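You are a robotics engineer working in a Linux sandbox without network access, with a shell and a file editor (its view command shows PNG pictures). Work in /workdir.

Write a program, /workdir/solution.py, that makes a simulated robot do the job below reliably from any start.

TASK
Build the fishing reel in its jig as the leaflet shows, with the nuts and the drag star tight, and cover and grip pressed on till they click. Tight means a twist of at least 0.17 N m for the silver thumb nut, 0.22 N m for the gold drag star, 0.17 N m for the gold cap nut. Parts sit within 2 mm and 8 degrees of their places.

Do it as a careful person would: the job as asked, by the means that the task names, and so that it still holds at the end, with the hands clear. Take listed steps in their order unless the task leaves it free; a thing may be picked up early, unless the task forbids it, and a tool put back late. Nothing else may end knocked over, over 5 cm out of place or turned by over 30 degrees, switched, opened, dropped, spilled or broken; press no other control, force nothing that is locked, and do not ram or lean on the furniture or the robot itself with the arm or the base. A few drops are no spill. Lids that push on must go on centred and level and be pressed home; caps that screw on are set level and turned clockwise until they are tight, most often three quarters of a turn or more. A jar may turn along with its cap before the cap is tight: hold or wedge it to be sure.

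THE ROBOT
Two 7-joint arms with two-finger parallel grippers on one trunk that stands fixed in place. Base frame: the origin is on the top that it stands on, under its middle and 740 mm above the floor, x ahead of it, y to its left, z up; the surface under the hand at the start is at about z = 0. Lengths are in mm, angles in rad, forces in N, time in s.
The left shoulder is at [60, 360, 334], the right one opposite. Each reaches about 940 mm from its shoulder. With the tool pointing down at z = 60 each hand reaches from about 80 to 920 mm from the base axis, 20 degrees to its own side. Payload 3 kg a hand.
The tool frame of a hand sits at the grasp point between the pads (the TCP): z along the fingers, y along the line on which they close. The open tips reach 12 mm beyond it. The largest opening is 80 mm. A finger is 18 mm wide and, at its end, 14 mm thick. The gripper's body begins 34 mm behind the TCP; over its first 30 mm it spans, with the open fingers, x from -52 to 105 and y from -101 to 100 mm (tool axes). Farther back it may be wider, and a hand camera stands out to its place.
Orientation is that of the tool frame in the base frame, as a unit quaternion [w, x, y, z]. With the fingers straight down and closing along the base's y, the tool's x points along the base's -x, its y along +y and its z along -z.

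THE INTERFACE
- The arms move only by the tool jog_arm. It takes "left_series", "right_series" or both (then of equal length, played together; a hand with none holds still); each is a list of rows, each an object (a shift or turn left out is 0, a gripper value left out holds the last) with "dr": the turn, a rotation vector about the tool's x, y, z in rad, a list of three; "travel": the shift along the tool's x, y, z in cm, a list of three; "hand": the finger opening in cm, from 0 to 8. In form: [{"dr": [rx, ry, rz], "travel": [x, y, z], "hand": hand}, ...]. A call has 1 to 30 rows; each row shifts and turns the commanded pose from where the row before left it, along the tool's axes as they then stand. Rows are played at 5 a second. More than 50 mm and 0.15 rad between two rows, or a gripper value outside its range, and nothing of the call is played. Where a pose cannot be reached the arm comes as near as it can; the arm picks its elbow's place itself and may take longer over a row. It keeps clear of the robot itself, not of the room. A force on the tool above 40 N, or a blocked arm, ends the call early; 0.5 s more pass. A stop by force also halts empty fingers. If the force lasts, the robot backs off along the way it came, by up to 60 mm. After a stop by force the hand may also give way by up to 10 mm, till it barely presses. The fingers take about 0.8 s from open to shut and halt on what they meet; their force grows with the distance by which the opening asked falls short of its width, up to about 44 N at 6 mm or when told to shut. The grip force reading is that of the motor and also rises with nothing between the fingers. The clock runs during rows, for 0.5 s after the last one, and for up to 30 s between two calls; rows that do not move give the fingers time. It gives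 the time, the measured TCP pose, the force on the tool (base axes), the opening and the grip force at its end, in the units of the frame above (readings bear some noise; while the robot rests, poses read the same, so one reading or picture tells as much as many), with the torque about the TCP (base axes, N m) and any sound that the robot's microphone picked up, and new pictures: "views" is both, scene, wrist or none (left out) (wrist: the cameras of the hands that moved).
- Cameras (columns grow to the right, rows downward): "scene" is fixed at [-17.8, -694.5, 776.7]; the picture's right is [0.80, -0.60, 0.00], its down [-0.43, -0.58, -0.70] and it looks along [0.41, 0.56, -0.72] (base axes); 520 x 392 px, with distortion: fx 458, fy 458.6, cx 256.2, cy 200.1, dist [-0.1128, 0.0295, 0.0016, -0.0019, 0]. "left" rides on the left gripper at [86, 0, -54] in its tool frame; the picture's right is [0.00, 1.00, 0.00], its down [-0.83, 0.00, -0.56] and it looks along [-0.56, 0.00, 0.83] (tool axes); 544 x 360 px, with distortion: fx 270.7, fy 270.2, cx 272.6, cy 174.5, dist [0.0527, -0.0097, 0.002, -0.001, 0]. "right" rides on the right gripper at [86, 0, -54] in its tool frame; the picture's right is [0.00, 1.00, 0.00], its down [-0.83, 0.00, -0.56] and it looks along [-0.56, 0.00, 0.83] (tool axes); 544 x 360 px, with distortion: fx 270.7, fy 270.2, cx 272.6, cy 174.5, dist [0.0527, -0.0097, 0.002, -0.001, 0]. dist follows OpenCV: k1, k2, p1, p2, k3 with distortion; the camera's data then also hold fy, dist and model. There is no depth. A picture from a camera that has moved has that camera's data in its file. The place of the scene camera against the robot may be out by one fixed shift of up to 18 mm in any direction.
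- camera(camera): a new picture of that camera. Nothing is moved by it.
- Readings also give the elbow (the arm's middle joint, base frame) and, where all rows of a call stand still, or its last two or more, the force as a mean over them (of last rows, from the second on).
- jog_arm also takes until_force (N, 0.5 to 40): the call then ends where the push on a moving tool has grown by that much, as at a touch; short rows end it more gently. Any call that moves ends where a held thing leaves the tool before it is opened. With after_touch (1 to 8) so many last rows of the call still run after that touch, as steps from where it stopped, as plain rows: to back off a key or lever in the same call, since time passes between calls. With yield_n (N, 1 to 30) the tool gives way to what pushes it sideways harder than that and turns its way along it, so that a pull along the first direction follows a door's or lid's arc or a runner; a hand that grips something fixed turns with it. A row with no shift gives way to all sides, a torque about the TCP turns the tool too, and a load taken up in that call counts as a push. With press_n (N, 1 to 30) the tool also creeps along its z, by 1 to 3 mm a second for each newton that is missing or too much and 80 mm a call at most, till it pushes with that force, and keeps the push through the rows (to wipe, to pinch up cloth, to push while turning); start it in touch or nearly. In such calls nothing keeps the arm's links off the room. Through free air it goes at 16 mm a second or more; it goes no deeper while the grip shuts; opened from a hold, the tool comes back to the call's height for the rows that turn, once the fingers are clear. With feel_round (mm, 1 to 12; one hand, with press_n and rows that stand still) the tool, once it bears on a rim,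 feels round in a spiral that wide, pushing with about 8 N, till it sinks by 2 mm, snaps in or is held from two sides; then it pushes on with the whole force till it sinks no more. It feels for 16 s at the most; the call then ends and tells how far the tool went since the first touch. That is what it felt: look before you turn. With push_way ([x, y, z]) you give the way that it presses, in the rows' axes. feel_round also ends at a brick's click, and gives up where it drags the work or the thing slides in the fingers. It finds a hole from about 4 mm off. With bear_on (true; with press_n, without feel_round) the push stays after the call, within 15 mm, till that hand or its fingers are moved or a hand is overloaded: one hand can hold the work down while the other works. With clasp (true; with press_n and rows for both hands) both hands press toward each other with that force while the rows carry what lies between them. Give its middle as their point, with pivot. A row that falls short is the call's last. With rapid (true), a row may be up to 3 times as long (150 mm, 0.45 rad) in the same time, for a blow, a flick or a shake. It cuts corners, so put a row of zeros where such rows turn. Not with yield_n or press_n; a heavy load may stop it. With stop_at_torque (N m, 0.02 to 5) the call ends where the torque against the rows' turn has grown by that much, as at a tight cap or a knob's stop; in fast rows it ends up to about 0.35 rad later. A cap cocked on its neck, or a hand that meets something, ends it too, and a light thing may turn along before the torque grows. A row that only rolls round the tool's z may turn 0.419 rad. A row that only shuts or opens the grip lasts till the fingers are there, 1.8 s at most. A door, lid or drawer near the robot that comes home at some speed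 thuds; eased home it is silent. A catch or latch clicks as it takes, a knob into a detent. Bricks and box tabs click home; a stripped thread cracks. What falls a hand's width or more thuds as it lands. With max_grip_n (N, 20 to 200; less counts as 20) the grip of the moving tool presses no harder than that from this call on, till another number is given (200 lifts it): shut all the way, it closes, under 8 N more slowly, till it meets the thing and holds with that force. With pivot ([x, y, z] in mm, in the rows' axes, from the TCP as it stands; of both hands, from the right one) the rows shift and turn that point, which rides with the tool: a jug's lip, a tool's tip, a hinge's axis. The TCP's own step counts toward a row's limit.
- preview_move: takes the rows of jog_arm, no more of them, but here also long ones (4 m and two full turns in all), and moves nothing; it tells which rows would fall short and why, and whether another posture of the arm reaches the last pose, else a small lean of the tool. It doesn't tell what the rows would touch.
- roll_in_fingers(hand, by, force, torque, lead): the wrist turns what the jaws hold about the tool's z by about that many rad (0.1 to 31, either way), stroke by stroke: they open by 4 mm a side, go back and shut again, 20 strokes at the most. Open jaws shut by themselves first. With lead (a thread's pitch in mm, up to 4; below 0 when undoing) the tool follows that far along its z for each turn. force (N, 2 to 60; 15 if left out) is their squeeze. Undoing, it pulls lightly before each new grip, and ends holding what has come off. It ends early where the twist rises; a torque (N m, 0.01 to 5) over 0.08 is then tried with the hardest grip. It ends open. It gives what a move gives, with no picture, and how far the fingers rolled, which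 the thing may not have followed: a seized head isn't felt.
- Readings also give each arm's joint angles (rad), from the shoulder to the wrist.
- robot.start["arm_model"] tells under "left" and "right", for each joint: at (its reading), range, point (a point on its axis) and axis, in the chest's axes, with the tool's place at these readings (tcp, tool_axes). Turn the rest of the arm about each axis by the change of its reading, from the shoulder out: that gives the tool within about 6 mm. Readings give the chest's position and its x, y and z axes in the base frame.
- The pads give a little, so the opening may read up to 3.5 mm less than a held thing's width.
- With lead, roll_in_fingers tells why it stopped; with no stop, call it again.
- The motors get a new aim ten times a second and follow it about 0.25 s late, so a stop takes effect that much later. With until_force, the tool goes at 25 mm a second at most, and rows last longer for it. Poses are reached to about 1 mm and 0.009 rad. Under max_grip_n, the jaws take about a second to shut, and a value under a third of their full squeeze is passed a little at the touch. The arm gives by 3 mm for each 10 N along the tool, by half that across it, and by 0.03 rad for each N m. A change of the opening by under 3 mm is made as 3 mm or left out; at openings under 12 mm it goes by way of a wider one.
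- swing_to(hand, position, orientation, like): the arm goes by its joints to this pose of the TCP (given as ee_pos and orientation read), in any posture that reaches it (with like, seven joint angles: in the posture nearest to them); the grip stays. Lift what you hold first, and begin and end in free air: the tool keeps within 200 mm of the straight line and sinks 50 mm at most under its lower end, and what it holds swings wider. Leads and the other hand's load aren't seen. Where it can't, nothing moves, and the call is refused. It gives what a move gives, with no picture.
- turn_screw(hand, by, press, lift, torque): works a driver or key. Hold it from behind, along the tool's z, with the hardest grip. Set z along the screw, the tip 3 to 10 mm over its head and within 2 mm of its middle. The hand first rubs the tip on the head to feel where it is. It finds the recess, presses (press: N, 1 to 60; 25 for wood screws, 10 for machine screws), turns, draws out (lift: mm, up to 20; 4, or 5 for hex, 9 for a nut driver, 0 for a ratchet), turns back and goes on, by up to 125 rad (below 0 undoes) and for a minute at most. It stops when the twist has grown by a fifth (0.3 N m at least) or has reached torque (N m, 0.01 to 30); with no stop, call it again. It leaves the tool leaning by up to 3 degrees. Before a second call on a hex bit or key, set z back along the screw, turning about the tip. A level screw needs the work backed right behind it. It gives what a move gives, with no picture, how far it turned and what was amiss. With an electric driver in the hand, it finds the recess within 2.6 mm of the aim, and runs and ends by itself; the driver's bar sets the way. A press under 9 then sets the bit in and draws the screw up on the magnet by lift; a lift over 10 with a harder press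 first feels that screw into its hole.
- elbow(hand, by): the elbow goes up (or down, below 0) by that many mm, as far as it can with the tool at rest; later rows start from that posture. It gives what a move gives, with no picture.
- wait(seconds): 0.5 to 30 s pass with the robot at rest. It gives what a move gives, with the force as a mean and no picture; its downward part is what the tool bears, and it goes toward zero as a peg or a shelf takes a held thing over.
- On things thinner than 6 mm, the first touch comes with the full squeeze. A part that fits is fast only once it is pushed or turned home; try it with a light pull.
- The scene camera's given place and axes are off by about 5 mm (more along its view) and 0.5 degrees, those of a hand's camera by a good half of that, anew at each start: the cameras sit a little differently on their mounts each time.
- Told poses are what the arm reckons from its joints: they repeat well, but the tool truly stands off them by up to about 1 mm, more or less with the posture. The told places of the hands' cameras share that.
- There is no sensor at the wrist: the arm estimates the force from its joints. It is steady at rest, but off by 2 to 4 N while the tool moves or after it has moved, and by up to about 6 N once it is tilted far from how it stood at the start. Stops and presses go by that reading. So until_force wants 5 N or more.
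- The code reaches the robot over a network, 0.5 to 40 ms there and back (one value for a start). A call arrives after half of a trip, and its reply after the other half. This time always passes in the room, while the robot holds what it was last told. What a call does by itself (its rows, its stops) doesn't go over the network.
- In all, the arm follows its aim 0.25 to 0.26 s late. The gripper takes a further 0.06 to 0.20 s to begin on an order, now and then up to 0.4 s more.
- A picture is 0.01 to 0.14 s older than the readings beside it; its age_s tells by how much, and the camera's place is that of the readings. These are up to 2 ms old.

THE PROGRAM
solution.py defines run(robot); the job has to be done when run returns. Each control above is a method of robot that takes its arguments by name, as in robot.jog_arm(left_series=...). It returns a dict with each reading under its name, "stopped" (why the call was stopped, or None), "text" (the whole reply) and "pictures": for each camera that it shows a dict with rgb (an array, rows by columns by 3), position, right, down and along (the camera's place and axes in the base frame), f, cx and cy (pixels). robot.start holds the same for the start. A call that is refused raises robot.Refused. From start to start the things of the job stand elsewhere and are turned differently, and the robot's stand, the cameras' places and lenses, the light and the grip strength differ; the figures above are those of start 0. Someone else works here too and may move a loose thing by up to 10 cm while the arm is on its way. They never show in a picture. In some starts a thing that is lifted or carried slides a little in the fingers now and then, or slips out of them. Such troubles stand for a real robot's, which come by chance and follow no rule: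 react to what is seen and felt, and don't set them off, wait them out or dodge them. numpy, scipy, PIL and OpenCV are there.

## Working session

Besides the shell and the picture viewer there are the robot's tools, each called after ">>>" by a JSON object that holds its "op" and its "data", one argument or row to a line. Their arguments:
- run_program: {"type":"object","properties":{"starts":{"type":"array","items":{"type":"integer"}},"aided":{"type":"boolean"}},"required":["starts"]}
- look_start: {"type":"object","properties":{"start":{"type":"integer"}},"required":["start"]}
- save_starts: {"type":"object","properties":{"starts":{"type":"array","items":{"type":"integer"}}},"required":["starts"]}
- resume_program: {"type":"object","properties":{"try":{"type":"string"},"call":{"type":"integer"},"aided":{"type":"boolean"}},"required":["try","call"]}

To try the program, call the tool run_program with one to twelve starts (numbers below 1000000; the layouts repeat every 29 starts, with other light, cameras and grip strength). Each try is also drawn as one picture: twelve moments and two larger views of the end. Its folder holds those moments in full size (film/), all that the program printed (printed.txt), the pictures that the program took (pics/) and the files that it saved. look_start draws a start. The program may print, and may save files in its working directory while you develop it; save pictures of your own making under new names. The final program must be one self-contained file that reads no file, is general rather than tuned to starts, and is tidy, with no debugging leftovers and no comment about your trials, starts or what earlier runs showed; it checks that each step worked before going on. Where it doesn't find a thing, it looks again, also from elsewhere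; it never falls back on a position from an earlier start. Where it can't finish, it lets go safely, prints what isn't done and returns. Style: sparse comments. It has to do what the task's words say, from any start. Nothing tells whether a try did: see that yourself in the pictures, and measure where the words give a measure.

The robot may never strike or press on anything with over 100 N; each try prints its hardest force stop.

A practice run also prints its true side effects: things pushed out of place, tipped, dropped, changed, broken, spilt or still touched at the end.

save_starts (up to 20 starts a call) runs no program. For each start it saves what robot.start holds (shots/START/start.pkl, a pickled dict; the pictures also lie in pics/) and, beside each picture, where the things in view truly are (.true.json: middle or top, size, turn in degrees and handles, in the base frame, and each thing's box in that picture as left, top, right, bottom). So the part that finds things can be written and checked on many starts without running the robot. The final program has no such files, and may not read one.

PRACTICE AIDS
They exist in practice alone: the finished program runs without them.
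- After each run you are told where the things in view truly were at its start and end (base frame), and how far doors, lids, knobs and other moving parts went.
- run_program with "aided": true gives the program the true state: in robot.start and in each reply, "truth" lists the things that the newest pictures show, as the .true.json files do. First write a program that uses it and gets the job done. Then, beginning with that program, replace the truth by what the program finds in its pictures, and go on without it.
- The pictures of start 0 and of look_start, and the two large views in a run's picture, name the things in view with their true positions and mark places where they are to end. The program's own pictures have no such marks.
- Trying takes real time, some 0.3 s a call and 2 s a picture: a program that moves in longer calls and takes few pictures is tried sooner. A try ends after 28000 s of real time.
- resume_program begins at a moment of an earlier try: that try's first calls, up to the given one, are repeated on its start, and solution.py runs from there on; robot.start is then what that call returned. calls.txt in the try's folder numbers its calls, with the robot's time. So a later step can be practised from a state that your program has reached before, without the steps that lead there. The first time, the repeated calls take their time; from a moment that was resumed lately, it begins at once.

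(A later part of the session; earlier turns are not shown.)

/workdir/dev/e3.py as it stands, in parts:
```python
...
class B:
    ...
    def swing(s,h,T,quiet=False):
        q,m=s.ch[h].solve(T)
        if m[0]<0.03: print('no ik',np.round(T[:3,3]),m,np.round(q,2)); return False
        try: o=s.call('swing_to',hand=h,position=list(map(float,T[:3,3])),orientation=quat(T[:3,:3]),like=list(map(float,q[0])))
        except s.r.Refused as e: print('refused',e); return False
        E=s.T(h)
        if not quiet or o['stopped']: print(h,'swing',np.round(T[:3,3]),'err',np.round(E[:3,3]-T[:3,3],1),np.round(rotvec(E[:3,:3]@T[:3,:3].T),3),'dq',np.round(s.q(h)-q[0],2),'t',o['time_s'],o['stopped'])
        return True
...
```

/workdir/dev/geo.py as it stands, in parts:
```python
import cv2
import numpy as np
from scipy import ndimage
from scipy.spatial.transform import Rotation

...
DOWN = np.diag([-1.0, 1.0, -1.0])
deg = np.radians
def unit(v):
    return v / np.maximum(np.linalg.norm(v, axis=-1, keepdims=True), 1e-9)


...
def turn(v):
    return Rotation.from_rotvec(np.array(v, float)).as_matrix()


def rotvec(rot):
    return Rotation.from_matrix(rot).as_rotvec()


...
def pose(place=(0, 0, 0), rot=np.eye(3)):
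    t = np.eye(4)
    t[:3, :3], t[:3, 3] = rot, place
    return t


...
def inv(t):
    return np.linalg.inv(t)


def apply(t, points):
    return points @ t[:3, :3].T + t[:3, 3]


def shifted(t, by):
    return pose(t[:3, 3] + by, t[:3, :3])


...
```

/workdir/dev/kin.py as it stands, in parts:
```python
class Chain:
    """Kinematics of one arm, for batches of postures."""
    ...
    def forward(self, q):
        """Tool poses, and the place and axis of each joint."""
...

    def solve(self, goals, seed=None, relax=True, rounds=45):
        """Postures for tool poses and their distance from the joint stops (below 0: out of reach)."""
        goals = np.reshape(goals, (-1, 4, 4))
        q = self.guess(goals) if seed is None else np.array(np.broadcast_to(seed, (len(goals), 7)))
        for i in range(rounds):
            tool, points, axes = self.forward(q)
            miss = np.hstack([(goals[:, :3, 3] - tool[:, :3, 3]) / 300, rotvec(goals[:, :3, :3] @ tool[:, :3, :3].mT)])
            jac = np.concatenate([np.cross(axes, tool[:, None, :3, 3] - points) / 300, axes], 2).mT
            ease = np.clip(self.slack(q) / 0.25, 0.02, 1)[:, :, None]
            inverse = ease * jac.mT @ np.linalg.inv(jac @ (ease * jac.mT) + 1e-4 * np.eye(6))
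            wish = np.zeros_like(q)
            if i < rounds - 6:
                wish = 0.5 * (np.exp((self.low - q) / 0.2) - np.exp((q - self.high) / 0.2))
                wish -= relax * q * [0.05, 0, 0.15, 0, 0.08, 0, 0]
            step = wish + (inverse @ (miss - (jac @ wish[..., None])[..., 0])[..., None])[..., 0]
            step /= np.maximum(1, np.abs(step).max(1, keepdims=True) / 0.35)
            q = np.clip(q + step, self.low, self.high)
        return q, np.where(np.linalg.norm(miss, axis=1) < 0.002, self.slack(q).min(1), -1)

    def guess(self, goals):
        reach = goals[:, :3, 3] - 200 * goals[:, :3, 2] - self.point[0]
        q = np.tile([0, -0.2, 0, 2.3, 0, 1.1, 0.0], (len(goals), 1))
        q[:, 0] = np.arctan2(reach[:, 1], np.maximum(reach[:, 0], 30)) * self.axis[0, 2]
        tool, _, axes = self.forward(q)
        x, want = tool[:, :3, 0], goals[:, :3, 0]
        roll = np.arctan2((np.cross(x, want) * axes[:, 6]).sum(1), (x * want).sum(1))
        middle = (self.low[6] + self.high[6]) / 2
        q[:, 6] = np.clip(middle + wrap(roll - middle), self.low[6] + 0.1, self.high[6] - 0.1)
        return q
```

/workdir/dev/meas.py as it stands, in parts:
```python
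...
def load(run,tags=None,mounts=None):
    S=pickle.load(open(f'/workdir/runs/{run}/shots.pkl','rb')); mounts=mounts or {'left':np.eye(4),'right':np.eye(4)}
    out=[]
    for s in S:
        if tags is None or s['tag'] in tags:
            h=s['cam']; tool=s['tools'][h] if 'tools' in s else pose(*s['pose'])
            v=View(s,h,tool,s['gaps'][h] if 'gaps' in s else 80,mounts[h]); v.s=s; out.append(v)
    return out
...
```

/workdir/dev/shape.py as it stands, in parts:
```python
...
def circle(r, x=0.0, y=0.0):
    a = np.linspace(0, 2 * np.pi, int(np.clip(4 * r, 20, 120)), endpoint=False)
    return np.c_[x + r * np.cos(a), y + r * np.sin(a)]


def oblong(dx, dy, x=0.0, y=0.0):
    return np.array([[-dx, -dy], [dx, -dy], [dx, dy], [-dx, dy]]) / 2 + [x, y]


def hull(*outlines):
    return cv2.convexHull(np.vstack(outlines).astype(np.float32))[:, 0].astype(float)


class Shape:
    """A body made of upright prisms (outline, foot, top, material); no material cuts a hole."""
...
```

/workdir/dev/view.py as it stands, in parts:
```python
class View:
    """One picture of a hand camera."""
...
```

View /tmp/m.png

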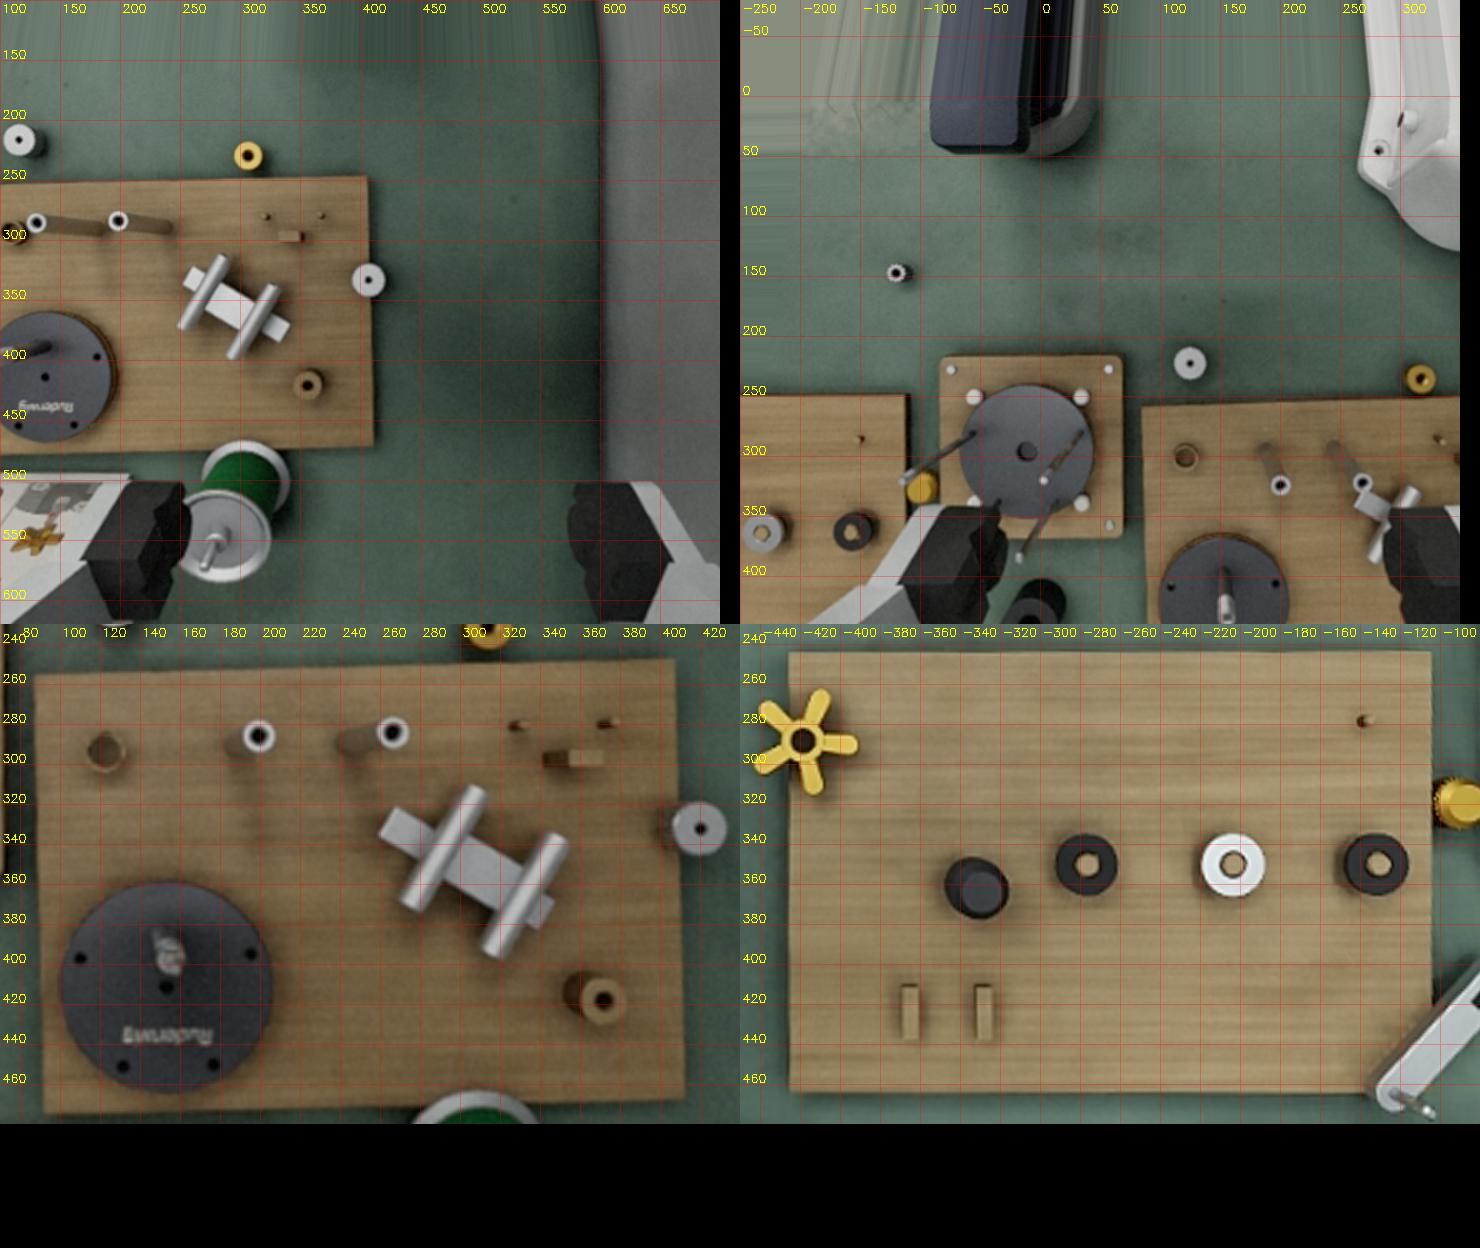

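```bash
cd /workdir; python3 - <<'E'
s=open('dev/kin.py').read()
s=s.replace('def solve(self, goals, seed=None, relax=True, rounds=45):','def solve(self, goals, seed=None, swivel=None, rounds=45):')
s=s.replace("""                wish -= relax * q * [0.05, 0, 0.15, 0, 0.08, 0, 0]
""","""                if swivel is not None:
                    wish[:, 2] += 0.3 * (swivel - q[:, 2])
""")
s=s.replace("""        q = self.guess(goals) if seed is None else np.array(np.broadcast_to(seed, (len(goals), 7)))""","""        q = self.guess(goals, swivel) if seed is None else np.array(np.broadcast_to(seed, (len(goals), 7)))""")
s=s.replace("def guess(self, goals):","def guess(self, goals, swivel):")
s=s.replace("""* self.axis[0, 2]
""","""* self.axis[0, 2] - 0.8 * swivel
        q[:, 2] = swivel
""")
open('dev/kin.py','w').write(s)
s=open('dev/e3.py').read().replace('s.ch[h].solve(T)','s.ch[h].solve(T,swivel=0.)'); open('dev/e3.py','w').write(s)
E
cat > dev/hand.py <<'E'
CAMERA, CAMERA_AXIS = np.array([86.0, 0, -54]), unit(np.array([-0.563, 0, 0.826]))
PAD_TIP, PAD_HEEL, PAD_HALF = 12.0, -8.0, 9.0

# Boxes in the tool frame: middle, half sizes, pitch. A finger's y counts from its pad.
BODY_BOXES = [((0, 0, -48), (18.5, 103, 14), 0), ((0, 0, -90), (24, 104, 28), 0), ((-40, 0, -64), (13, 16.5, 19), 0),
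              ((93, 0, -67), (13, 13, 13), -0.6), ((55, 0, -86), (33, 5, 5), -0.35), ((0, 22, -143), (46, 70, 28), 0)]
FINGER_BOXES = [((0, 7.8, 2.1), (9.2, 7.8, 10.1), 0), ((0, 15, -14), (10, 7, 6), 0), ((0, 19, -27), (10.5, 7, 7), 0)]
CORNERS = np.argwhere(np.ones((2, 2, 2))) * 2.0 - 1


def box_distance(points, boxes):
    least = np.full(points.shape[:-1], np.inf, np.float32)
    for middle, half, pitch in boxes:
        x, y, z = (points[..., i] - np.float32(middle[i]) for i in range(3))
        if pitch:
            c, s = np.float32([np.cos(pitch), np.sin(pitch)])
            x, z = c * x - s * z, s * x + c * z
        x, y, z = (np.abs(v) - np.float32(h) for v, h in zip((x, y, z), half))
        outside = np.sqrt(np.maximum(x, 0) ** 2 + np.maximum(y, 0) ** 2 + np.maximum(z, 0) ** 2)
        least = np.minimum(least, outside + np.minimum(np.maximum(np.maximum(x, y), z), 0))
    return least


def hand_distance(points, gap, fingers=FINGER_BOXES):
    """Distance of points in the tool frame from the hand."""
    beside = points.copy()
    beside[..., 1] = np.abs(points[..., 1]) - gap / 2
    return np.minimum(box_distance(points, BODY_BOXES), box_distance(beside, fingers))


def hand_corners(gap):
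    """Corners of the hand's boxes, and the extra room each one wants."""
    body, finger = (np.vstack([CORNERS * half @ turn(Y * pitch).T + middle for middle, half, pitch in boxes])
                    for boxes in (BODY_BOXES, FINGER_BOXES))
    finger = finger + Y * gap / 2
    return np.vstack([body, finger, finger * [1, -1, 1]]), np.r_[np.full(len(body), 1.5), np.zeros(2 * len(finger))]


def into_tools(tools, points):
    return ((points - tools[:, None, :3, 3]) @ tools[:, :3, :3]).astype(np.float32)


def from_tools(tools, points):
    return points @ tools[:, :3, :3].mT + tools[:, None, :3, 3]


def link_balls(chain, q):
    """The arm as balls: the first 6 stand with the base, then come upper arm, elbow, forearm and wrist."""
    tool, p, a = chain.forward(q)
    shoulder, elbow, wrist = p[:, 0], p[:, 3], p[:, 4]
    foot, bend = shoulder * [1, 1, 0], wrist + unit(a[:, 4]) * ((elbow - wrist) * a[:, 4]).sum(1, keepdims=True)
    balls = [(foot + [-10, 0, 30], 88), (foot + Z * 100, 75), (foot + Z * 175, 62), (foot + Z * 250, 68),
             (shoulder + 55 * a[:, 1], 66), (shoulder - 55 * a[:, 1], 66)]
    balls += [(shoulder + t * (p[:, 2] - shoulder), 64) for t in (0.35, 0.6, 0.85)]
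    balls += [(elbow + s * a[:, 3], 62) for s in (-50, 50)]
    balls += [(wrist + t * (bend - wrist), 60) for t in (0.9, 0.7, 0.5, 0.3)]
    balls += [(wrist + s * a[:, 5], 54) for s in (-45, 45)]
    balls += [(tool[:, :3, 3] - d * tool[:, :3, 2], 48) for d in (185, 240)]
    return tool, np.stack([b[0] for b in balls], 1), np.array([b[1] for b in balls], float)


def view_poses(target, distances, slopes, headings):
    """Tool poses whose camera looks at the target, sloping from the vertical."""
    tools = []
    for distance, slope, heading in product(distances, slopes, headings):
        rot = turn(Z * deg(heading)) @ turn(Y * (np.arcsin(-CAMERA_AXIS[0]) - deg(slope))) @ DOWN
        tools.append(pose(target - rot @ (CAMERA + distance * CAMERA_AXIS), rot))
    return np.array(tools)
E
cat > dev/room.py <<'E'
class Thing:
    def __init__(self, kind, place):
        self.kind, self.shape, self.pose = kind, shape_of(kind), place
        self.score, self.fitted = 0.0, False

    @property
    def middle(self):
        return apply(self.pose, self.shape.middle)

    @property
    def points(self):
        return apply(self.pose, self.shape.skin)


class Room:
    """What is known to stand on the bench."""

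    def __init__(self):
        self.jig = self.leaflet = None
        self.boards, self.parts = [], []
        self.post = Thing("post", pose())

    def things(self, without=()):
        return [t for t in (self.jig, self.leaflet, self.post, *self.boards, *self.parts) if t and t not in without]

    def floor(self, points, margin=0.0):
        """Height of the flat top under each point."""
        height = np.zeros(points.shape[:-1])
        for slab in filter(None, (*self.boards, self.jig)):
            outline, _, top, _ = slab.shape.prisms[0]
            over = (np.abs(apply(inv(slab.pose), points)[..., :2]) < outline.max(0) + margin).all(-1)
            height = np.where(over, np.maximum(height, top + slab.pose[2, 3]), height)
        return height

    def wall_distance(self, points):
        corner = self.jig.pose[:2, 3] + WALLS_FROM_JIG if self.jig else WALLS_AT_WORST
        return (corner - points[..., :2]).min(-1)

    def points(self, without=()):
        clouds = []
        for thing in self.things(without):
            slab = thing is self.jig or thing in self.boards
            clouds.append(thing.points[thing.shape.skin[:, 2] > thing.shape.prisms[0][2] + 1] if slab else thing.points)
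        return np.vstack(clouds)

    def hand_room(self, tools, gap, points, cap=25.0):
        """For each tool pose: the hand's distance from things and walls, and its height over the flat tops."""
        corners, extra = hand_corners(gap)
        corners = from_tools(tools, corners)
        over = (corners[..., 2] - self.floor(corners, 2.5) - extra).min(1)
        room = np.minimum(self.wall_distance(corners).min(1) - 3, cap)
        for i in range(0, len(tools), 24):
            box = corners[i:i + 24].reshape(-1, 3)
            near = points[((points > box.min(0) - cap) & (points < box.max(0) + cap)).all(1)]
            if len(near):
                room[i:i + 24] = np.minimum(room[i:i + 24], hand_distance(into_tools(tools[i:i + 24], near), gap).min(1))
        return room, over
E
cat > dev/arm.py <<'E'
class Trouble(Exception):
    """A step did not go as planned."""


class Arm:
    def __init__(self, robot, readings, hand, room):
        self.robot, self.readings, self.hand, self.room = robot, readings, hand, room
        self.side = 1 if hand == "left" else -1
        self.chain = Chain(readings["arm_model"][hand], np.array(readings["chest position"]), readings["chest axes"])
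        self.aim = self.tool
        self.mount = np.eye(4)
        self.other = self.load = self.load_pose = None
        self.home = self.chain.solve(pose([390, 370 * self.side, 400], DOWN), swivel=0.0)[0][0]

    def read(self, name):
        return np.array(self.readings[f"{self.hand}_{name}"])

    @property
    def tool(self):
        return pose(self.read("ee_pos"), Rotation.from_quat(self.read("orientation"), scalar_first=True).as_matrix())

    @property
    def joints(self):
        return self.read("joint angles")

    @property
    def gap(self):
        return float(self.read("finger_gap"))

    def call(self, name, **arguments):
        try:
            reply = getattr(self.robot, name)(**arguments)
        except self.robot.Refused as refusal:
            raise Trouble(f"{name} was refused: {refusal}") from None
        self.readings.update(reply)
        return reply

    def look(self):
        picture = self.call("camera", camera=self.hand)["pictures"][self.hand]
        return View(picture, self.hand, self.tool, self.gap, self.mount)

    def rows_through(self, goals, step, twist):
        rows, at = [], self.aim
        for goal in goals:
            shift, rot = goal[:3, 3] - at[:3, 3], rotvec(at[:3, :3].T @ goal[:3, :3])
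            n = int(max(1, np.ceil(np.linalg.norm(shift) / step), np.ceil(np.linalg.norm(rot) / twist)))
            rows += [{"dr": (rot / n).tolist(), "travel": (shift @ at[:3, :3] @ turn(rot * i / n) / n / 10).tolist()}
                     for i in range(n)]
            at = goal
        return rows

    def jog(self, *goals, step=30.0, twist=0.14, rest=0, **options):
        """Straight moves through the goals; the reply tells whether they were stopped."""
        rows = self.rows_through(goals, step, twist) + [{"travel": [0, 0, 0]}] * rest
        for i in range(0, len(rows), 30):
            reply = self.call("jog_arm", **{f"{self.hand}_series": rows[i:i + 30]}, **options)
            if reply["stopped"]:
                break
        self.aim = goals[-1]
        off = inv(self.aim) @ self.tool
        if reply["stopped"] or "press_n" in options or "yield_n" in options or np.linalg.norm(off[:3, 3]) > 8:
            self.aim = self.tool
        return reply

    def move(self, *goals, **options):
        reply = self.jog(*goals, **options)
        if reply["stopped"] or np.linalg.norm(self.tool[:3, 3] - goals[-1][:3, 3]) > 4:
            raise Trouble(f"the {self.hand} arm did not get through: {reply['stopped'] or 'out of reach'}")

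    def grip(self, gap, **options):
        return self.call("jog_arm", **{f"{self.hand}_series": [{"hand": float(np.clip(gap, 0, 80)) / 10}]}, **options)

    def link_room(self, q):
        """Distance of the arm from the walls, the tall things, itself and the other arm."""
        tools, balls, radii = link_balls(self.chain, q)
        moving, size = balls[:, 6:], radii[6:]
        room = [(np.minimum(self.room.wall_distance(moving), moving[..., 2] - 10) - size).min(1) - 5]
        tall = self.room.points([self.load])
        tall = tall[tall[:, 2] > 40]
        room.append((cKDTree(tall).query(moving, distance_upper_bound=150)[0] - size).min(1))
        own = np.linalg.norm(balls[:, 13:, None] - balls[:, None, :7], axis=3) - radii[13:, None] - radii[:7]
        room.append(own.min((1, 2)))
        reach = hand_distance(into_tools(tools, balls[:, :15]), self.gap) - radii[:15]
        room.append(np.minimum(reach[:, :11].min(1), reach[:, 11:].min(1) + 12))
        far_tool, far, far_radii = link_balls(self.other.chain, self.other.joints)
        far = np.vstack([far[0], apply(far_tool[0], np.array([[0, -65, -70], [0, 65, -70], [85, 0, -65], [0, 0, -20]]))])
        far_radii = np.r_[far_radii, 58, 58, 32, 55]
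        room.append((np.linalg.norm(moving[:, :, None] - far, axis=3) - size[:, None] - far_radii).min((1, 2)) - 10)
        room.append((hand_distance(into_tools(tools, far), self.gap) - far_radii).min(1) - 10)
        return np.min(room, 0)

    def postures(self, goals, swivels=(0.0, 0.6, -0.6, 1.2, -1.2)):
        """A posture for each tool pose, and its cost (infinite where there is none)."""
        best, cost = np.zeros((len(goals), 7)), np.full(len(goals), np.inf)
        for swivel in swivels:
            todo = np.flatnonzero(cost > 0.3 + abs(swivel) / 2)
            if not len(todo):
                break
            q, slack = self.chain.solve(goals[todo], swivel=swivel)
            room = self.link_room(q)
            new = abs(swivel) / 2 + 6 * np.maximum(0, 0.25 - slack) + np.maximum(0, 25 - room) / 12
            new[(slack < 0.04) | (room < 2)] = np.inf
            better = new < cost[todo]
            best[todo[better]], cost[todo[better]] = q[better], new[better]
        return best, cost

    def free_room(self, q):
        tools = self.chain.forward(q)[0]
        points = self.room.points([self.load])
        room = np.minimum(np.minimum(*self.room.hand_room(tools, self.gap, points)), self.link_room(q) + 8)
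        if self.load:
            held = from_tools(tools @ self.load_pose, self.load.shape.skin[::4])
            room = np.minimum(room, cKDTree(points).query(held, distance_upper_bound=30)[0].min(1) - 2)
            room = np.minimum(room, np.minimum(held[..., 2] - self.room.floor(held, 3), self.room.wall_distance(held)).min(1))
        return room

    def route(self, goal):
        """Postures between which the arm can swing clear of everything, ending with the goal."""
        nodes = [self.joints, goal, self.home]
        for q in nodes[:2]:
            tool = self.chain.forward(q)[0][0]
            out = unit((tool[:3, 3] - self.chain.point[0]) * [1, 1, 0])
            lifted = [shifted(tool, up * Z + far * out) for up, far in product((50, 130, 230), (-50, 0, 60, 140))]
            lifted += [shifted(tool, -back * tool[:3, 2]) for back in (50, 130)]
            found, slack = self.chain.solve(np.array(lifted), q, rounds=25)
            nodes += list(found[slack > 0.03])
        nodes = np.array(nodes)
        room = self.free_room(nodes)
        keep = (room > 12) | (np.arange(len(nodes)) < 2)
        nodes, need = nodes[keep], np.minimum(room[keep] - 1.5, 15)
        length, checked = np.linalg.norm(nodes[:, None] - nodes, axis=2) + 0.6, set()
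        while True:
            total, before = dijkstra(length, indices=0, return_predecessors=True)
            if np.isinf(total[1]):
                raise Trouble(f"the {self.hand} arm has no free way")
            path = [1]
            while path[0]:
                path.insert(0, before[path[0]])
            for a, b in set(zip(path, path[1:])) - checked:
                tools = self.chain.forward(nodes[[a, b]])[0]
                n = int(4 + np.linalg.norm(tools[0, :3, 3] - tools[1, :3, 3]) / 12 + np.abs(nodes[a] - nodes[b]).max() * 10)
                ends = np.minimum(np.arange(n)[:, None] * [1, -1] + [0, n - 1], 8) * 1.5 + need[[a, b]]
                if (self.free_room(np.linspace(nodes[a], nodes[b], n)) < np.minimum(ends.min(1) - 1.5, 15)).any():
                    length[a, b] = length[b, a] = 0
                    break
                checked.add((a, b))
            else:
                return nodes[path[1:]]

    def travel(self, q, tool=None):
        if np.abs(q - self.joints).max() < 0.01 and tool is None:
            return
        stops = []
        for node in self.route(q):
            last = stops[-1] if stops else self.joints
            n = int(np.ceil(np.abs(node - last)[:6].max() / 0.9 + 1e-6))
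            stops += list(np.linspace(last, node, n + 1)[1:])
        for stop in stops:
            goal = self.chain.forward(stop)[0][0] if tool is None or stop is not stops[-1] else tool
            reply = self.call("swing_to", hand=self.hand, position=goal[:3, 3].tolist(), like=stop.tolist(),
                              orientation=Rotation.from_matrix(goal[:3, :3]).as_quat(scalar_first=True).tolist())
            self.aim = self.tool if reply["stopped"] else goal
            if reply["stopped"]:
                raise Trouble(f"the {self.hand} arm was stopped: {reply['stopped']}")

    def park(self):
        self.travel(self.home)
E
sed -i 's/^import cv2$/from functools import cache\nfrom itertools import product\n\nimport cv2/; s/^from scipy.spatial.transform import Rotation/from scipy.sparse.csgraph import dijkstra\nfrom scipy.spatial import cKDTree\nfrom scipy.spatial.transform import Rotation/' dev/geo.py
cat > dev/parts.py <<'E'
WALLS_FROM_JIG, WALLS_AT_WORST = np.array([430.0, 600.0]), np.array([650.0, 590.0])


def polar(r, angle):
    return r * np.cos(deg(angle)), r * np.sin(deg(angle))


LONG_RODS, SHORT_RODS = [polar(44, 110), polar(44, -110)], [polar(44, 30), polar(44, -30)]
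SHAFT = (-24.0, 0.0)


def rounds(material, *steps, at=(0.0, 0.0)):
    return [(circle(r, *at), foot, top, material) for r, foot, top in steps]


def star_arm(angle):
    return hull(circle(4, 10, 0), circle(4.3, 23.2, 0)) @ turn(Z * angle)[:2, :2].T


PRISMS = {
    "bush": rounds(GOLD, (7.6, 0, 6), (11, 6, 16)) + rounds(None, (3.6, 6, 16)),
    "spool": rounds(SILVER, (3, 0, 92), (7, 8, 72), (35.5, 10, 13), (35.5, 63, 66)) + rounds(BRAID, (28, 13, 63)),
    "pillar": rounds(SILVER, (6.5, 0, 64)) + rounds(None, (3.5, 0, 64)),
    "foot": [p for y in (22, -22) for p in rounds(SILVER, (6.5, 0, 64), at=(0, y))]
    + [(oblong(6, 44), 20, 44, SILVER), (oblong(14, 20, 10), 24, 40, SILVER), (oblong(3, 92, 18), 23, 41, SILVER)]
    + [p for y in (22, -22) for p in rounds(None, (3.5, 0, 64), at=(0, y))],
    "head plate": rounds(BLACK, (52, 0, 8)) + rounds(SILVER, (6, 8, 57), (3, 65, 75), at=SHAFT)
    + [(oblong(9, 8, *SHAFT), 57, 65, SILVER)]
    + [p for at in LONG_RODS + SHORT_RODS + [(0, 0)] for p in rounds(None, (3.4, 0, 8), at=at)],
    "nut": rounds(SILVER, (7, 0, 4), (12.2, 4, 14)) + rounds(None, (3, 0, 14)),
    "gear": rounds(GOLD, (16.7, 0, 10)) + rounds(None, (6.5, 0, 10)),
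    "pinion": rounds(SILVER, (6.6, 0, 12)) + rounds(None, (3.5, 0, 12)),
    "black washer": rounds(BLACK, (15, 0, 3)) + rounds(None, (6.5, 0, 3)),
    "steel washer": rounds(SILVER, (15, 0, 3)) + rounds(None, (6.5, 0, 3)),
    "sleeve": rounds(SILVER, (15, 0, 3), (9, 3, 17)) + rounds(None, (6.5, 0, 17)),
    "cover": [(hull(circle(21.5), circle(12, 24)), 0, 25, BLACK), (hull(circle(19), circle(9.5, 24)), 0, 22, None)]
    + rounds(None, (10, 0, 25)),
    "star": rounds(GOLD, (10, 0, 12)) + [(star_arm(a), 1, 11, GOLD) for a in deg([0, 72, 144, 216, 288])]
    + rounds(None, (6, 0, 12)),
    "crank": [(hull(circle(9, -15), circle(9, 62)), 0, 8, SILVER), (oblong(9.5, 8.5), 0, 8, None)]
    + rounds(SILVER, (3, 8, 30), at=(62, 0)),
    "cap": rounds(GOLD, (12.2, 0, 10.5), (9.5, 10.5, 14)) + rounds(None, (3, 0, 10)),
    "grip": rounds(BLACK, (7.5, 0, 5), (13.5, 5, 28), (9.5, 28, 32)) + rounds(None, (3.3, 0, 24)),
    "jig": [(hull(*(circle(6, x, y) for x in (-66.5, 66.5) for y in (-66.5, 66.5))), 0, 18, WOOD)]
    + rounds(BLACK, (51.8, 18, 27)) + rounds(None, (8, 20, 27))
    + [p for at in LONG_RODS for p in rounds(SILVER, (2.75, 27, 110), at=at)]
    + [p for at in SHORT_RODS for p in rounds(SILVER, (2.75, 27, 97.5), at=at)]
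    + [p for a in (45, 135, 225, 315) for p in rounds(SILVER, (6.1, 18, 24.3), at=polar(59, a))],
    "left board": [(oblong(220, 320), 0, 10, WOOD), (oblong(9, 18, -62, 100), 10, 39, WOOD)]
    + rounds(WOOD, (10, 10, 18), at=(-71, -126)) + rounds(WOOD, (11, 10, 27), at=(58, 111))
    + [p for at in ((-71, -61), (-71, -6), (-78, 78), (-78, 122)) for p in rounds(WOOD, (3, 10, 22), at=at)],
    "right board": [(oblong(220, 320), 0, 10, WOOD)] + [(oblong(26, 8, 70, y), 10, 20, WOOD) for y in (-100, -63)]
    + [p for y in (125, 55, -15) for p in rounds(WOOD, (10, 10, 18), (6, 18, 22), at=(-5, y))]
    + rounds(WOOD, (3, 10, 16), at=(-76, 126)),
    "post": rounds(BLACK, (58, 0, 60)) + [(oblong(150, 56, 5), 60, 90, BLACK), (oblong(90, 56, -65), 90, 400, BLACK)],
    "leaflet": [(oblong(12, 420, 6 + z / 2), z, z + 5, SILVER) for z in range(0, 265, 5)]
    + [(oblong(193, 420, 96), 0, 3, SILVER)],
}


@cache
def shape_of(kind):
    coarse = {"post": 3.0, "leaflet": 2.5, "left board": 1.0, "right board": 1.0}
    return Shape(*PRISMS[kind], cell=coarse.get(kind, 0.5))
E
cat > dev/devlib.py <<'E'
import pickle, time, traceback
NAMES={'brass spool bush':'bush','green braid spool':'spool','reel foot':'foot','frame pillar':'pillar','reel head plate':'head plate','steel pinion':'pinion','brass main gear':'gear','black drag washer':'black washer','steel drag washer':'steel washer','flanged drag sleeve':'sleeve','crank arm':'crank','silver thumb nut':'nut','black gear cover':'cover','gold drag star':'star','gold cap nut':'cap','black crank grip':'grip'}
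SHOTS=[]; TRUTH={}
_look=Arm.look
def _rec(self,tag='',**kw):
    o=self.call('camera',camera=self.hand); p=dict(o['pictures'][self.hand]); p.update(tag=tag,cam=self.hand,truth=o.get('truth'),mount=self.mount.copy(),t=o['time_s'],**kw)
    p['tools']={a.hand:a.tool for a in (self,self.other)}; p['gaps']={a.hand:a.gap for a in (self,self.other)}
    for t in o.get('truth') or []: TRUTH[(t['name'],tuple(t['centre']))]=t
    SHOTS.append(p); v=View(p,self.hand,self.tool,self.gap,self.mount); v.n=len(SHOTS)-1; return v
Arm.look=_rec
def save(): pickle.dump(SHOTS,open('shots.pkl','wb'))
E
cat > dev/e5r.py <<'E'
def goview(arms,target,ds,slopes,heads,tag,**kw):
    G=view_poses(np.array(target,float),ds,slopes,heads)
    pref=np.array([i*.5+j*.5+k*.15 for i,j,k in product(range(len(ds)),range(len(slopes)),range(len(heads)))])
    for arm in arms:
        q,c=arm.postures(G); ok=np.isfinite(c)
        if ok.any(): c[ok]+=np.where(arm.free_room(q[ok])<12,np.inf,0)
        c+=pref
        for i in np.argsort(c)[:3]:
            if not np.isfinite(c[i]): break
            try:
                arm.other.park(); arm.travel(q[i],G[i]); return arm.look(tag,**kw)
            except Trouble as e: print(tag,target,e,q[i].round(2))
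    print('no view',tag,target)
def run(robot):
    room=Room(); rd=dict(robot.start); L,R=Arm(robot,rd,'left',room),Arm(robot,rd,'right',room); L.other,R.other=R,L
    t0=time.time()
    for a in (L,R): a.move(shifted(a.tool,Z*(400-a.tool[2,3])))
    L.park(); R.park()
    goview([L],[330,120,0],[470],[10],[0],'high'); goview([R],[330,-120,0],[470],[10],[0],'high')
    jig=[t for t in TRUTH.values() if t['name']=='reel tail plate'][0]; print(jig)
    c=np.array([*jig['centre'][:2],0.]); room.jig=Thing('jig',pose(c)); room.leaflet=Thing('leaflet',pose(c+[208,0,0]))
    lid=Thing('leaflet',pose()); lid.shape=Shape((oblong(620,1200),0,110,WOOD),cell=10); lid.pose=pose([330,50,0]); room.parts.append(lid)
    try:
        for arm,ys in ((R,(-440,-270,-100)),(L,(70,240,410,530))):
            for k,y in enumerate(ys):
                for x in (-160,20,200)[::1 if k%2 else -1]:
                    goview([arm],c+[x,y,0],[300,340],[10,25,40],[0,-30,30,-60,60,-90,90,-135,135,180],'survey')
            for d,sl,hd in ((190,34,0),(200,10,0),(190,34,-90*arm.side),(190,34,180),(200,10,-130*arm.side),(260,45,-45*arm.side)):
                goview([arm],c+[0,0,60],[d,d+30],[sl],[hd,hd+20,hd-20],'jig')
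        print('survey',time.time()-t0,rd['time_s'])
        room.parts=[]; T=[t for t in TRUTH.values() if t['name'] in NAMES]
        for t in T:
            th=Thing(NAMES[t['name']],pose()); r=max(t['size'][:2])/2+3
            if t['tilt']: r=max(t['size'])/2+3
            th.shape=Shape((circle(r),0,t['foot_top_z'][1],WOOD),cell=2); th.pose=pose([*t['centre'][:2],0]); room.parts.append(th)
        print(len(T),[(NAMES[t['name']],t['centre'],t['tilt']) for t in T if t['tilt']])
        for t in sorted(T,key=lambda t:t['centre'][1]):
            k=NAMES[t['name']]
            if 'washer' in k and t['centre'][1]<c[1]-240: continue
            arms=[L,R] if t['centre'][1]>0 else [R,L]
            d=180 if k in('spool','head plate') else 150
            goview(arms,t['centre'],[d,d+40,d+90],[10,22],[0,-30,30,-60,60,-90,90,-135,135,180],'close',thing=t)
            e=SHOTS[-1]['along']; h=np.degrees(np.arctan2(e[1],e[0]))
            for s in (1,-1): goview(arms,t['centre'],[d,d+40,d+90],[42,30],[h+s*a for a in (60,90,30,120,150)],'close',thing=t)
    except Exception: traceback.print_exc()
    save(); print('done',time.time()-t0,rd['time_s'],len(SHOTS))
E
cat > dev/build.sh <<'E'
#!/bin/bash
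cd /workdir/dev; : > ../solution.py
for f in geo shape parts view hand kin room arm "$@"; do cat $f.py >> ../solution.py; printf '\n\n' >> ../solution.py; done
python3 -m py_compile ../solution.py
E
chmod +x dev/build.sh; dev/build.sh devlib e5r; python3 - <<'E'
exec(open('/workdir/solution.py').read())
for k in PRISMS:
    t=time.time(); s=shape_of(k); print(k,round(time.time()-t,2),len(s.point),len(s.skin),end='; ')
rd=pickle.load(open('/workdir/shots/2/start.pkl','rb')); room=Room()
L,R=Arm(None,rd,'left',room),Arm(None,rd,'right',room); L.other,R.other=R,L
room.jig=Thing('jig',pose([285,0,0])); room.leaflet=Thing('leaflet',pose([493,0,0]))
G=view_poses(np.array([125,410,0.]),[300,340],[10,25,40],[0,-30,30,-60,60,-90,90,-135,135,180])
t=time.time(); q,c=L.postures(G); print(time.time()-t,c.round(1))
t=time.time(); print(L.route(q[c.argmin()]).round(2),time.time()-t,L.home.round(2),L.link_room(L.home))
E
```

```text
bush 0.02 756 476; spool 0.21 5476 1680; pillar 0.03 2070 1130; foot 0.1 4520 1644; head plate 0.19 2852 1618; nut 0.02 792 491; gear 0.02 828 736; pinion 0.01 460 236; black washer 0.01 344 368; steel washer 0.01 344 368; sleeve 0.02 974 760; cover 0.07 2726 1512; star 0.04 1344 1202; crank 0.03 874 1248; cap 0.02 764 523; grip 0.03 1618 1072; jig 0.61 7304 1508; left board 0.24 1840 756; right board 0.23 1748 762; post 0.03 1351 1471; leaflet 0.2 680 1620; 0.1541132926940918 [inf inf inf inf inf inf inf inf inf inf inf inf inf inf inf inf inf inf
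 inf inf inf inf inf inf inf inf inf inf inf inf inf inf inf inf inf inf
 inf inf inf inf inf inf inf inf inf inf inf inf inf inf inf inf inf inf
 inf inf inf inf inf inf]
[[ 0.36 -0.14  0.07  1.96  0.01  1.31  0.42]
 [ 0.    0.    0.    0.    0.    0.    0.  ]] 0.07193827629089355 [-0.03 -0.73 -0.    2.56 -0.    1.32 -0.03] [118.61657715]
```

```bash
cd /workdir; ls -la . dev runs; wc -l dev/*.py
```

```text
.:
total 72
drwxr-xr-x  8 agent agent  4096 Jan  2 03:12 .
drwxr-xr-x 22 root  root   4096 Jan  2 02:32 ..
drwxr-xr-x  2 agent agent  4096 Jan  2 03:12 __pycache__
drwxr-xr-x  2 agent agent  4096 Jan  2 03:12 dev
drwxr-xr-x  2 agent agent  4096 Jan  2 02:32 pics
drwxr-xr-x  8 agent agent  4096 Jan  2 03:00 runs
drwxr-xr-x 21 agent agent  4096 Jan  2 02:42 shots
-rw-r--r--  1 agent agent 35958 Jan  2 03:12 solution.py
drwxr-xr-x  3 agent agent  4096 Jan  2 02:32 start0

dev:
total 100
drwxr-xr-x 2 agent agent 4096 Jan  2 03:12 .
drwxr-xr-x 8 agent agent 4096 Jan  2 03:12 ..
-rw-r--r-- 1 agent agent 8550 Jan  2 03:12 arm.py
-rwxr-xr-x 1 agent agent  209 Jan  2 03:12 build.sh
-rw-r--r-- 1 agent agent 1049 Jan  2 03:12 devlib.py
-rw-r--r-- 1 agent agent  718 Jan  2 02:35 e1.py
-rw-r--r-- 1 agent agent 1499 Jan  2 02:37 e2.py
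-rw-r--r-- 1 agent agent 2367 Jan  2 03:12 e3.py
-rw-r--r-- 1 agent agent 1490 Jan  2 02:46 e3r.py
-rw-r--r-- 1 agent agent 2483 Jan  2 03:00 e4r.py
-rw-r--r-- 1 agent agent 2999 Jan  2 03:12 e5r.py
-rw-r--r-- 1 agent agent 1450 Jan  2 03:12 geo.py
-rw-r--r-- 1 agent agent 3571 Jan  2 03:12 hand.py
-rw-r--r-- 1 agent agent 3367 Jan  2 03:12 kin.py
-rw-r--r-- 1 agent agent 1962 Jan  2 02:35 lib0.py
-rw-r--r-- 1 agent agent 5747 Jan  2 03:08 meas.py
-rw-r--r-- 1 agent agent  737 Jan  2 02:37 mos.py
-rw-r--r-- 1 agent agent 3782 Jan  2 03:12 parts.py
-rw-r--r-- 1 agent agent 2419 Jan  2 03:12 room.py
-rw-r--r-- 1 agent agent 5692 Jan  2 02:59 shape.py
-rw-r--r-- 1 agent agent 3059 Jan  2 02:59 view.py

runs:
total 32
drwxr-xr-x 8 agent agent 4096 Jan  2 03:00 .
drwxr-xr-x 8 agent agent 4096 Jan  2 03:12 ..
drwxr-xr-x 3 agent agent 4096 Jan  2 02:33 002_start1
drwxr-xr-x 4 agent agent 4096 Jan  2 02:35 003_start1
drwxr-xr-x 4 agent agent 4096 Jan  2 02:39 004_start2
drwxr-xr-x 4 agent agent 4096 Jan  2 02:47 006_start2
drwxr-xr-x 4 agent agent 4096 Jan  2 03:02 007_start0
drwxr-xr-x 4 agent agent 4096 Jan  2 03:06 007_start2
  167 dev/arm.py
   11 dev/devlib.py
   21 dev/e1.py
   34 dev/e2.py
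   39 dev/e3.py
   28 dev/e3r.py
   47 dev/e4r.py
   46 dev/e5r.py
   70 dev/geo.py
   68 dev/hand.py
   61 dev/kin.py
   38 dev/lib0.py
   94 dev/meas.py
   12 dev/mos.py
   64 dev/parts.py
   57 dev/room.py
  102 dev/shape.py
   59 dev/view.py
 1018 total
```

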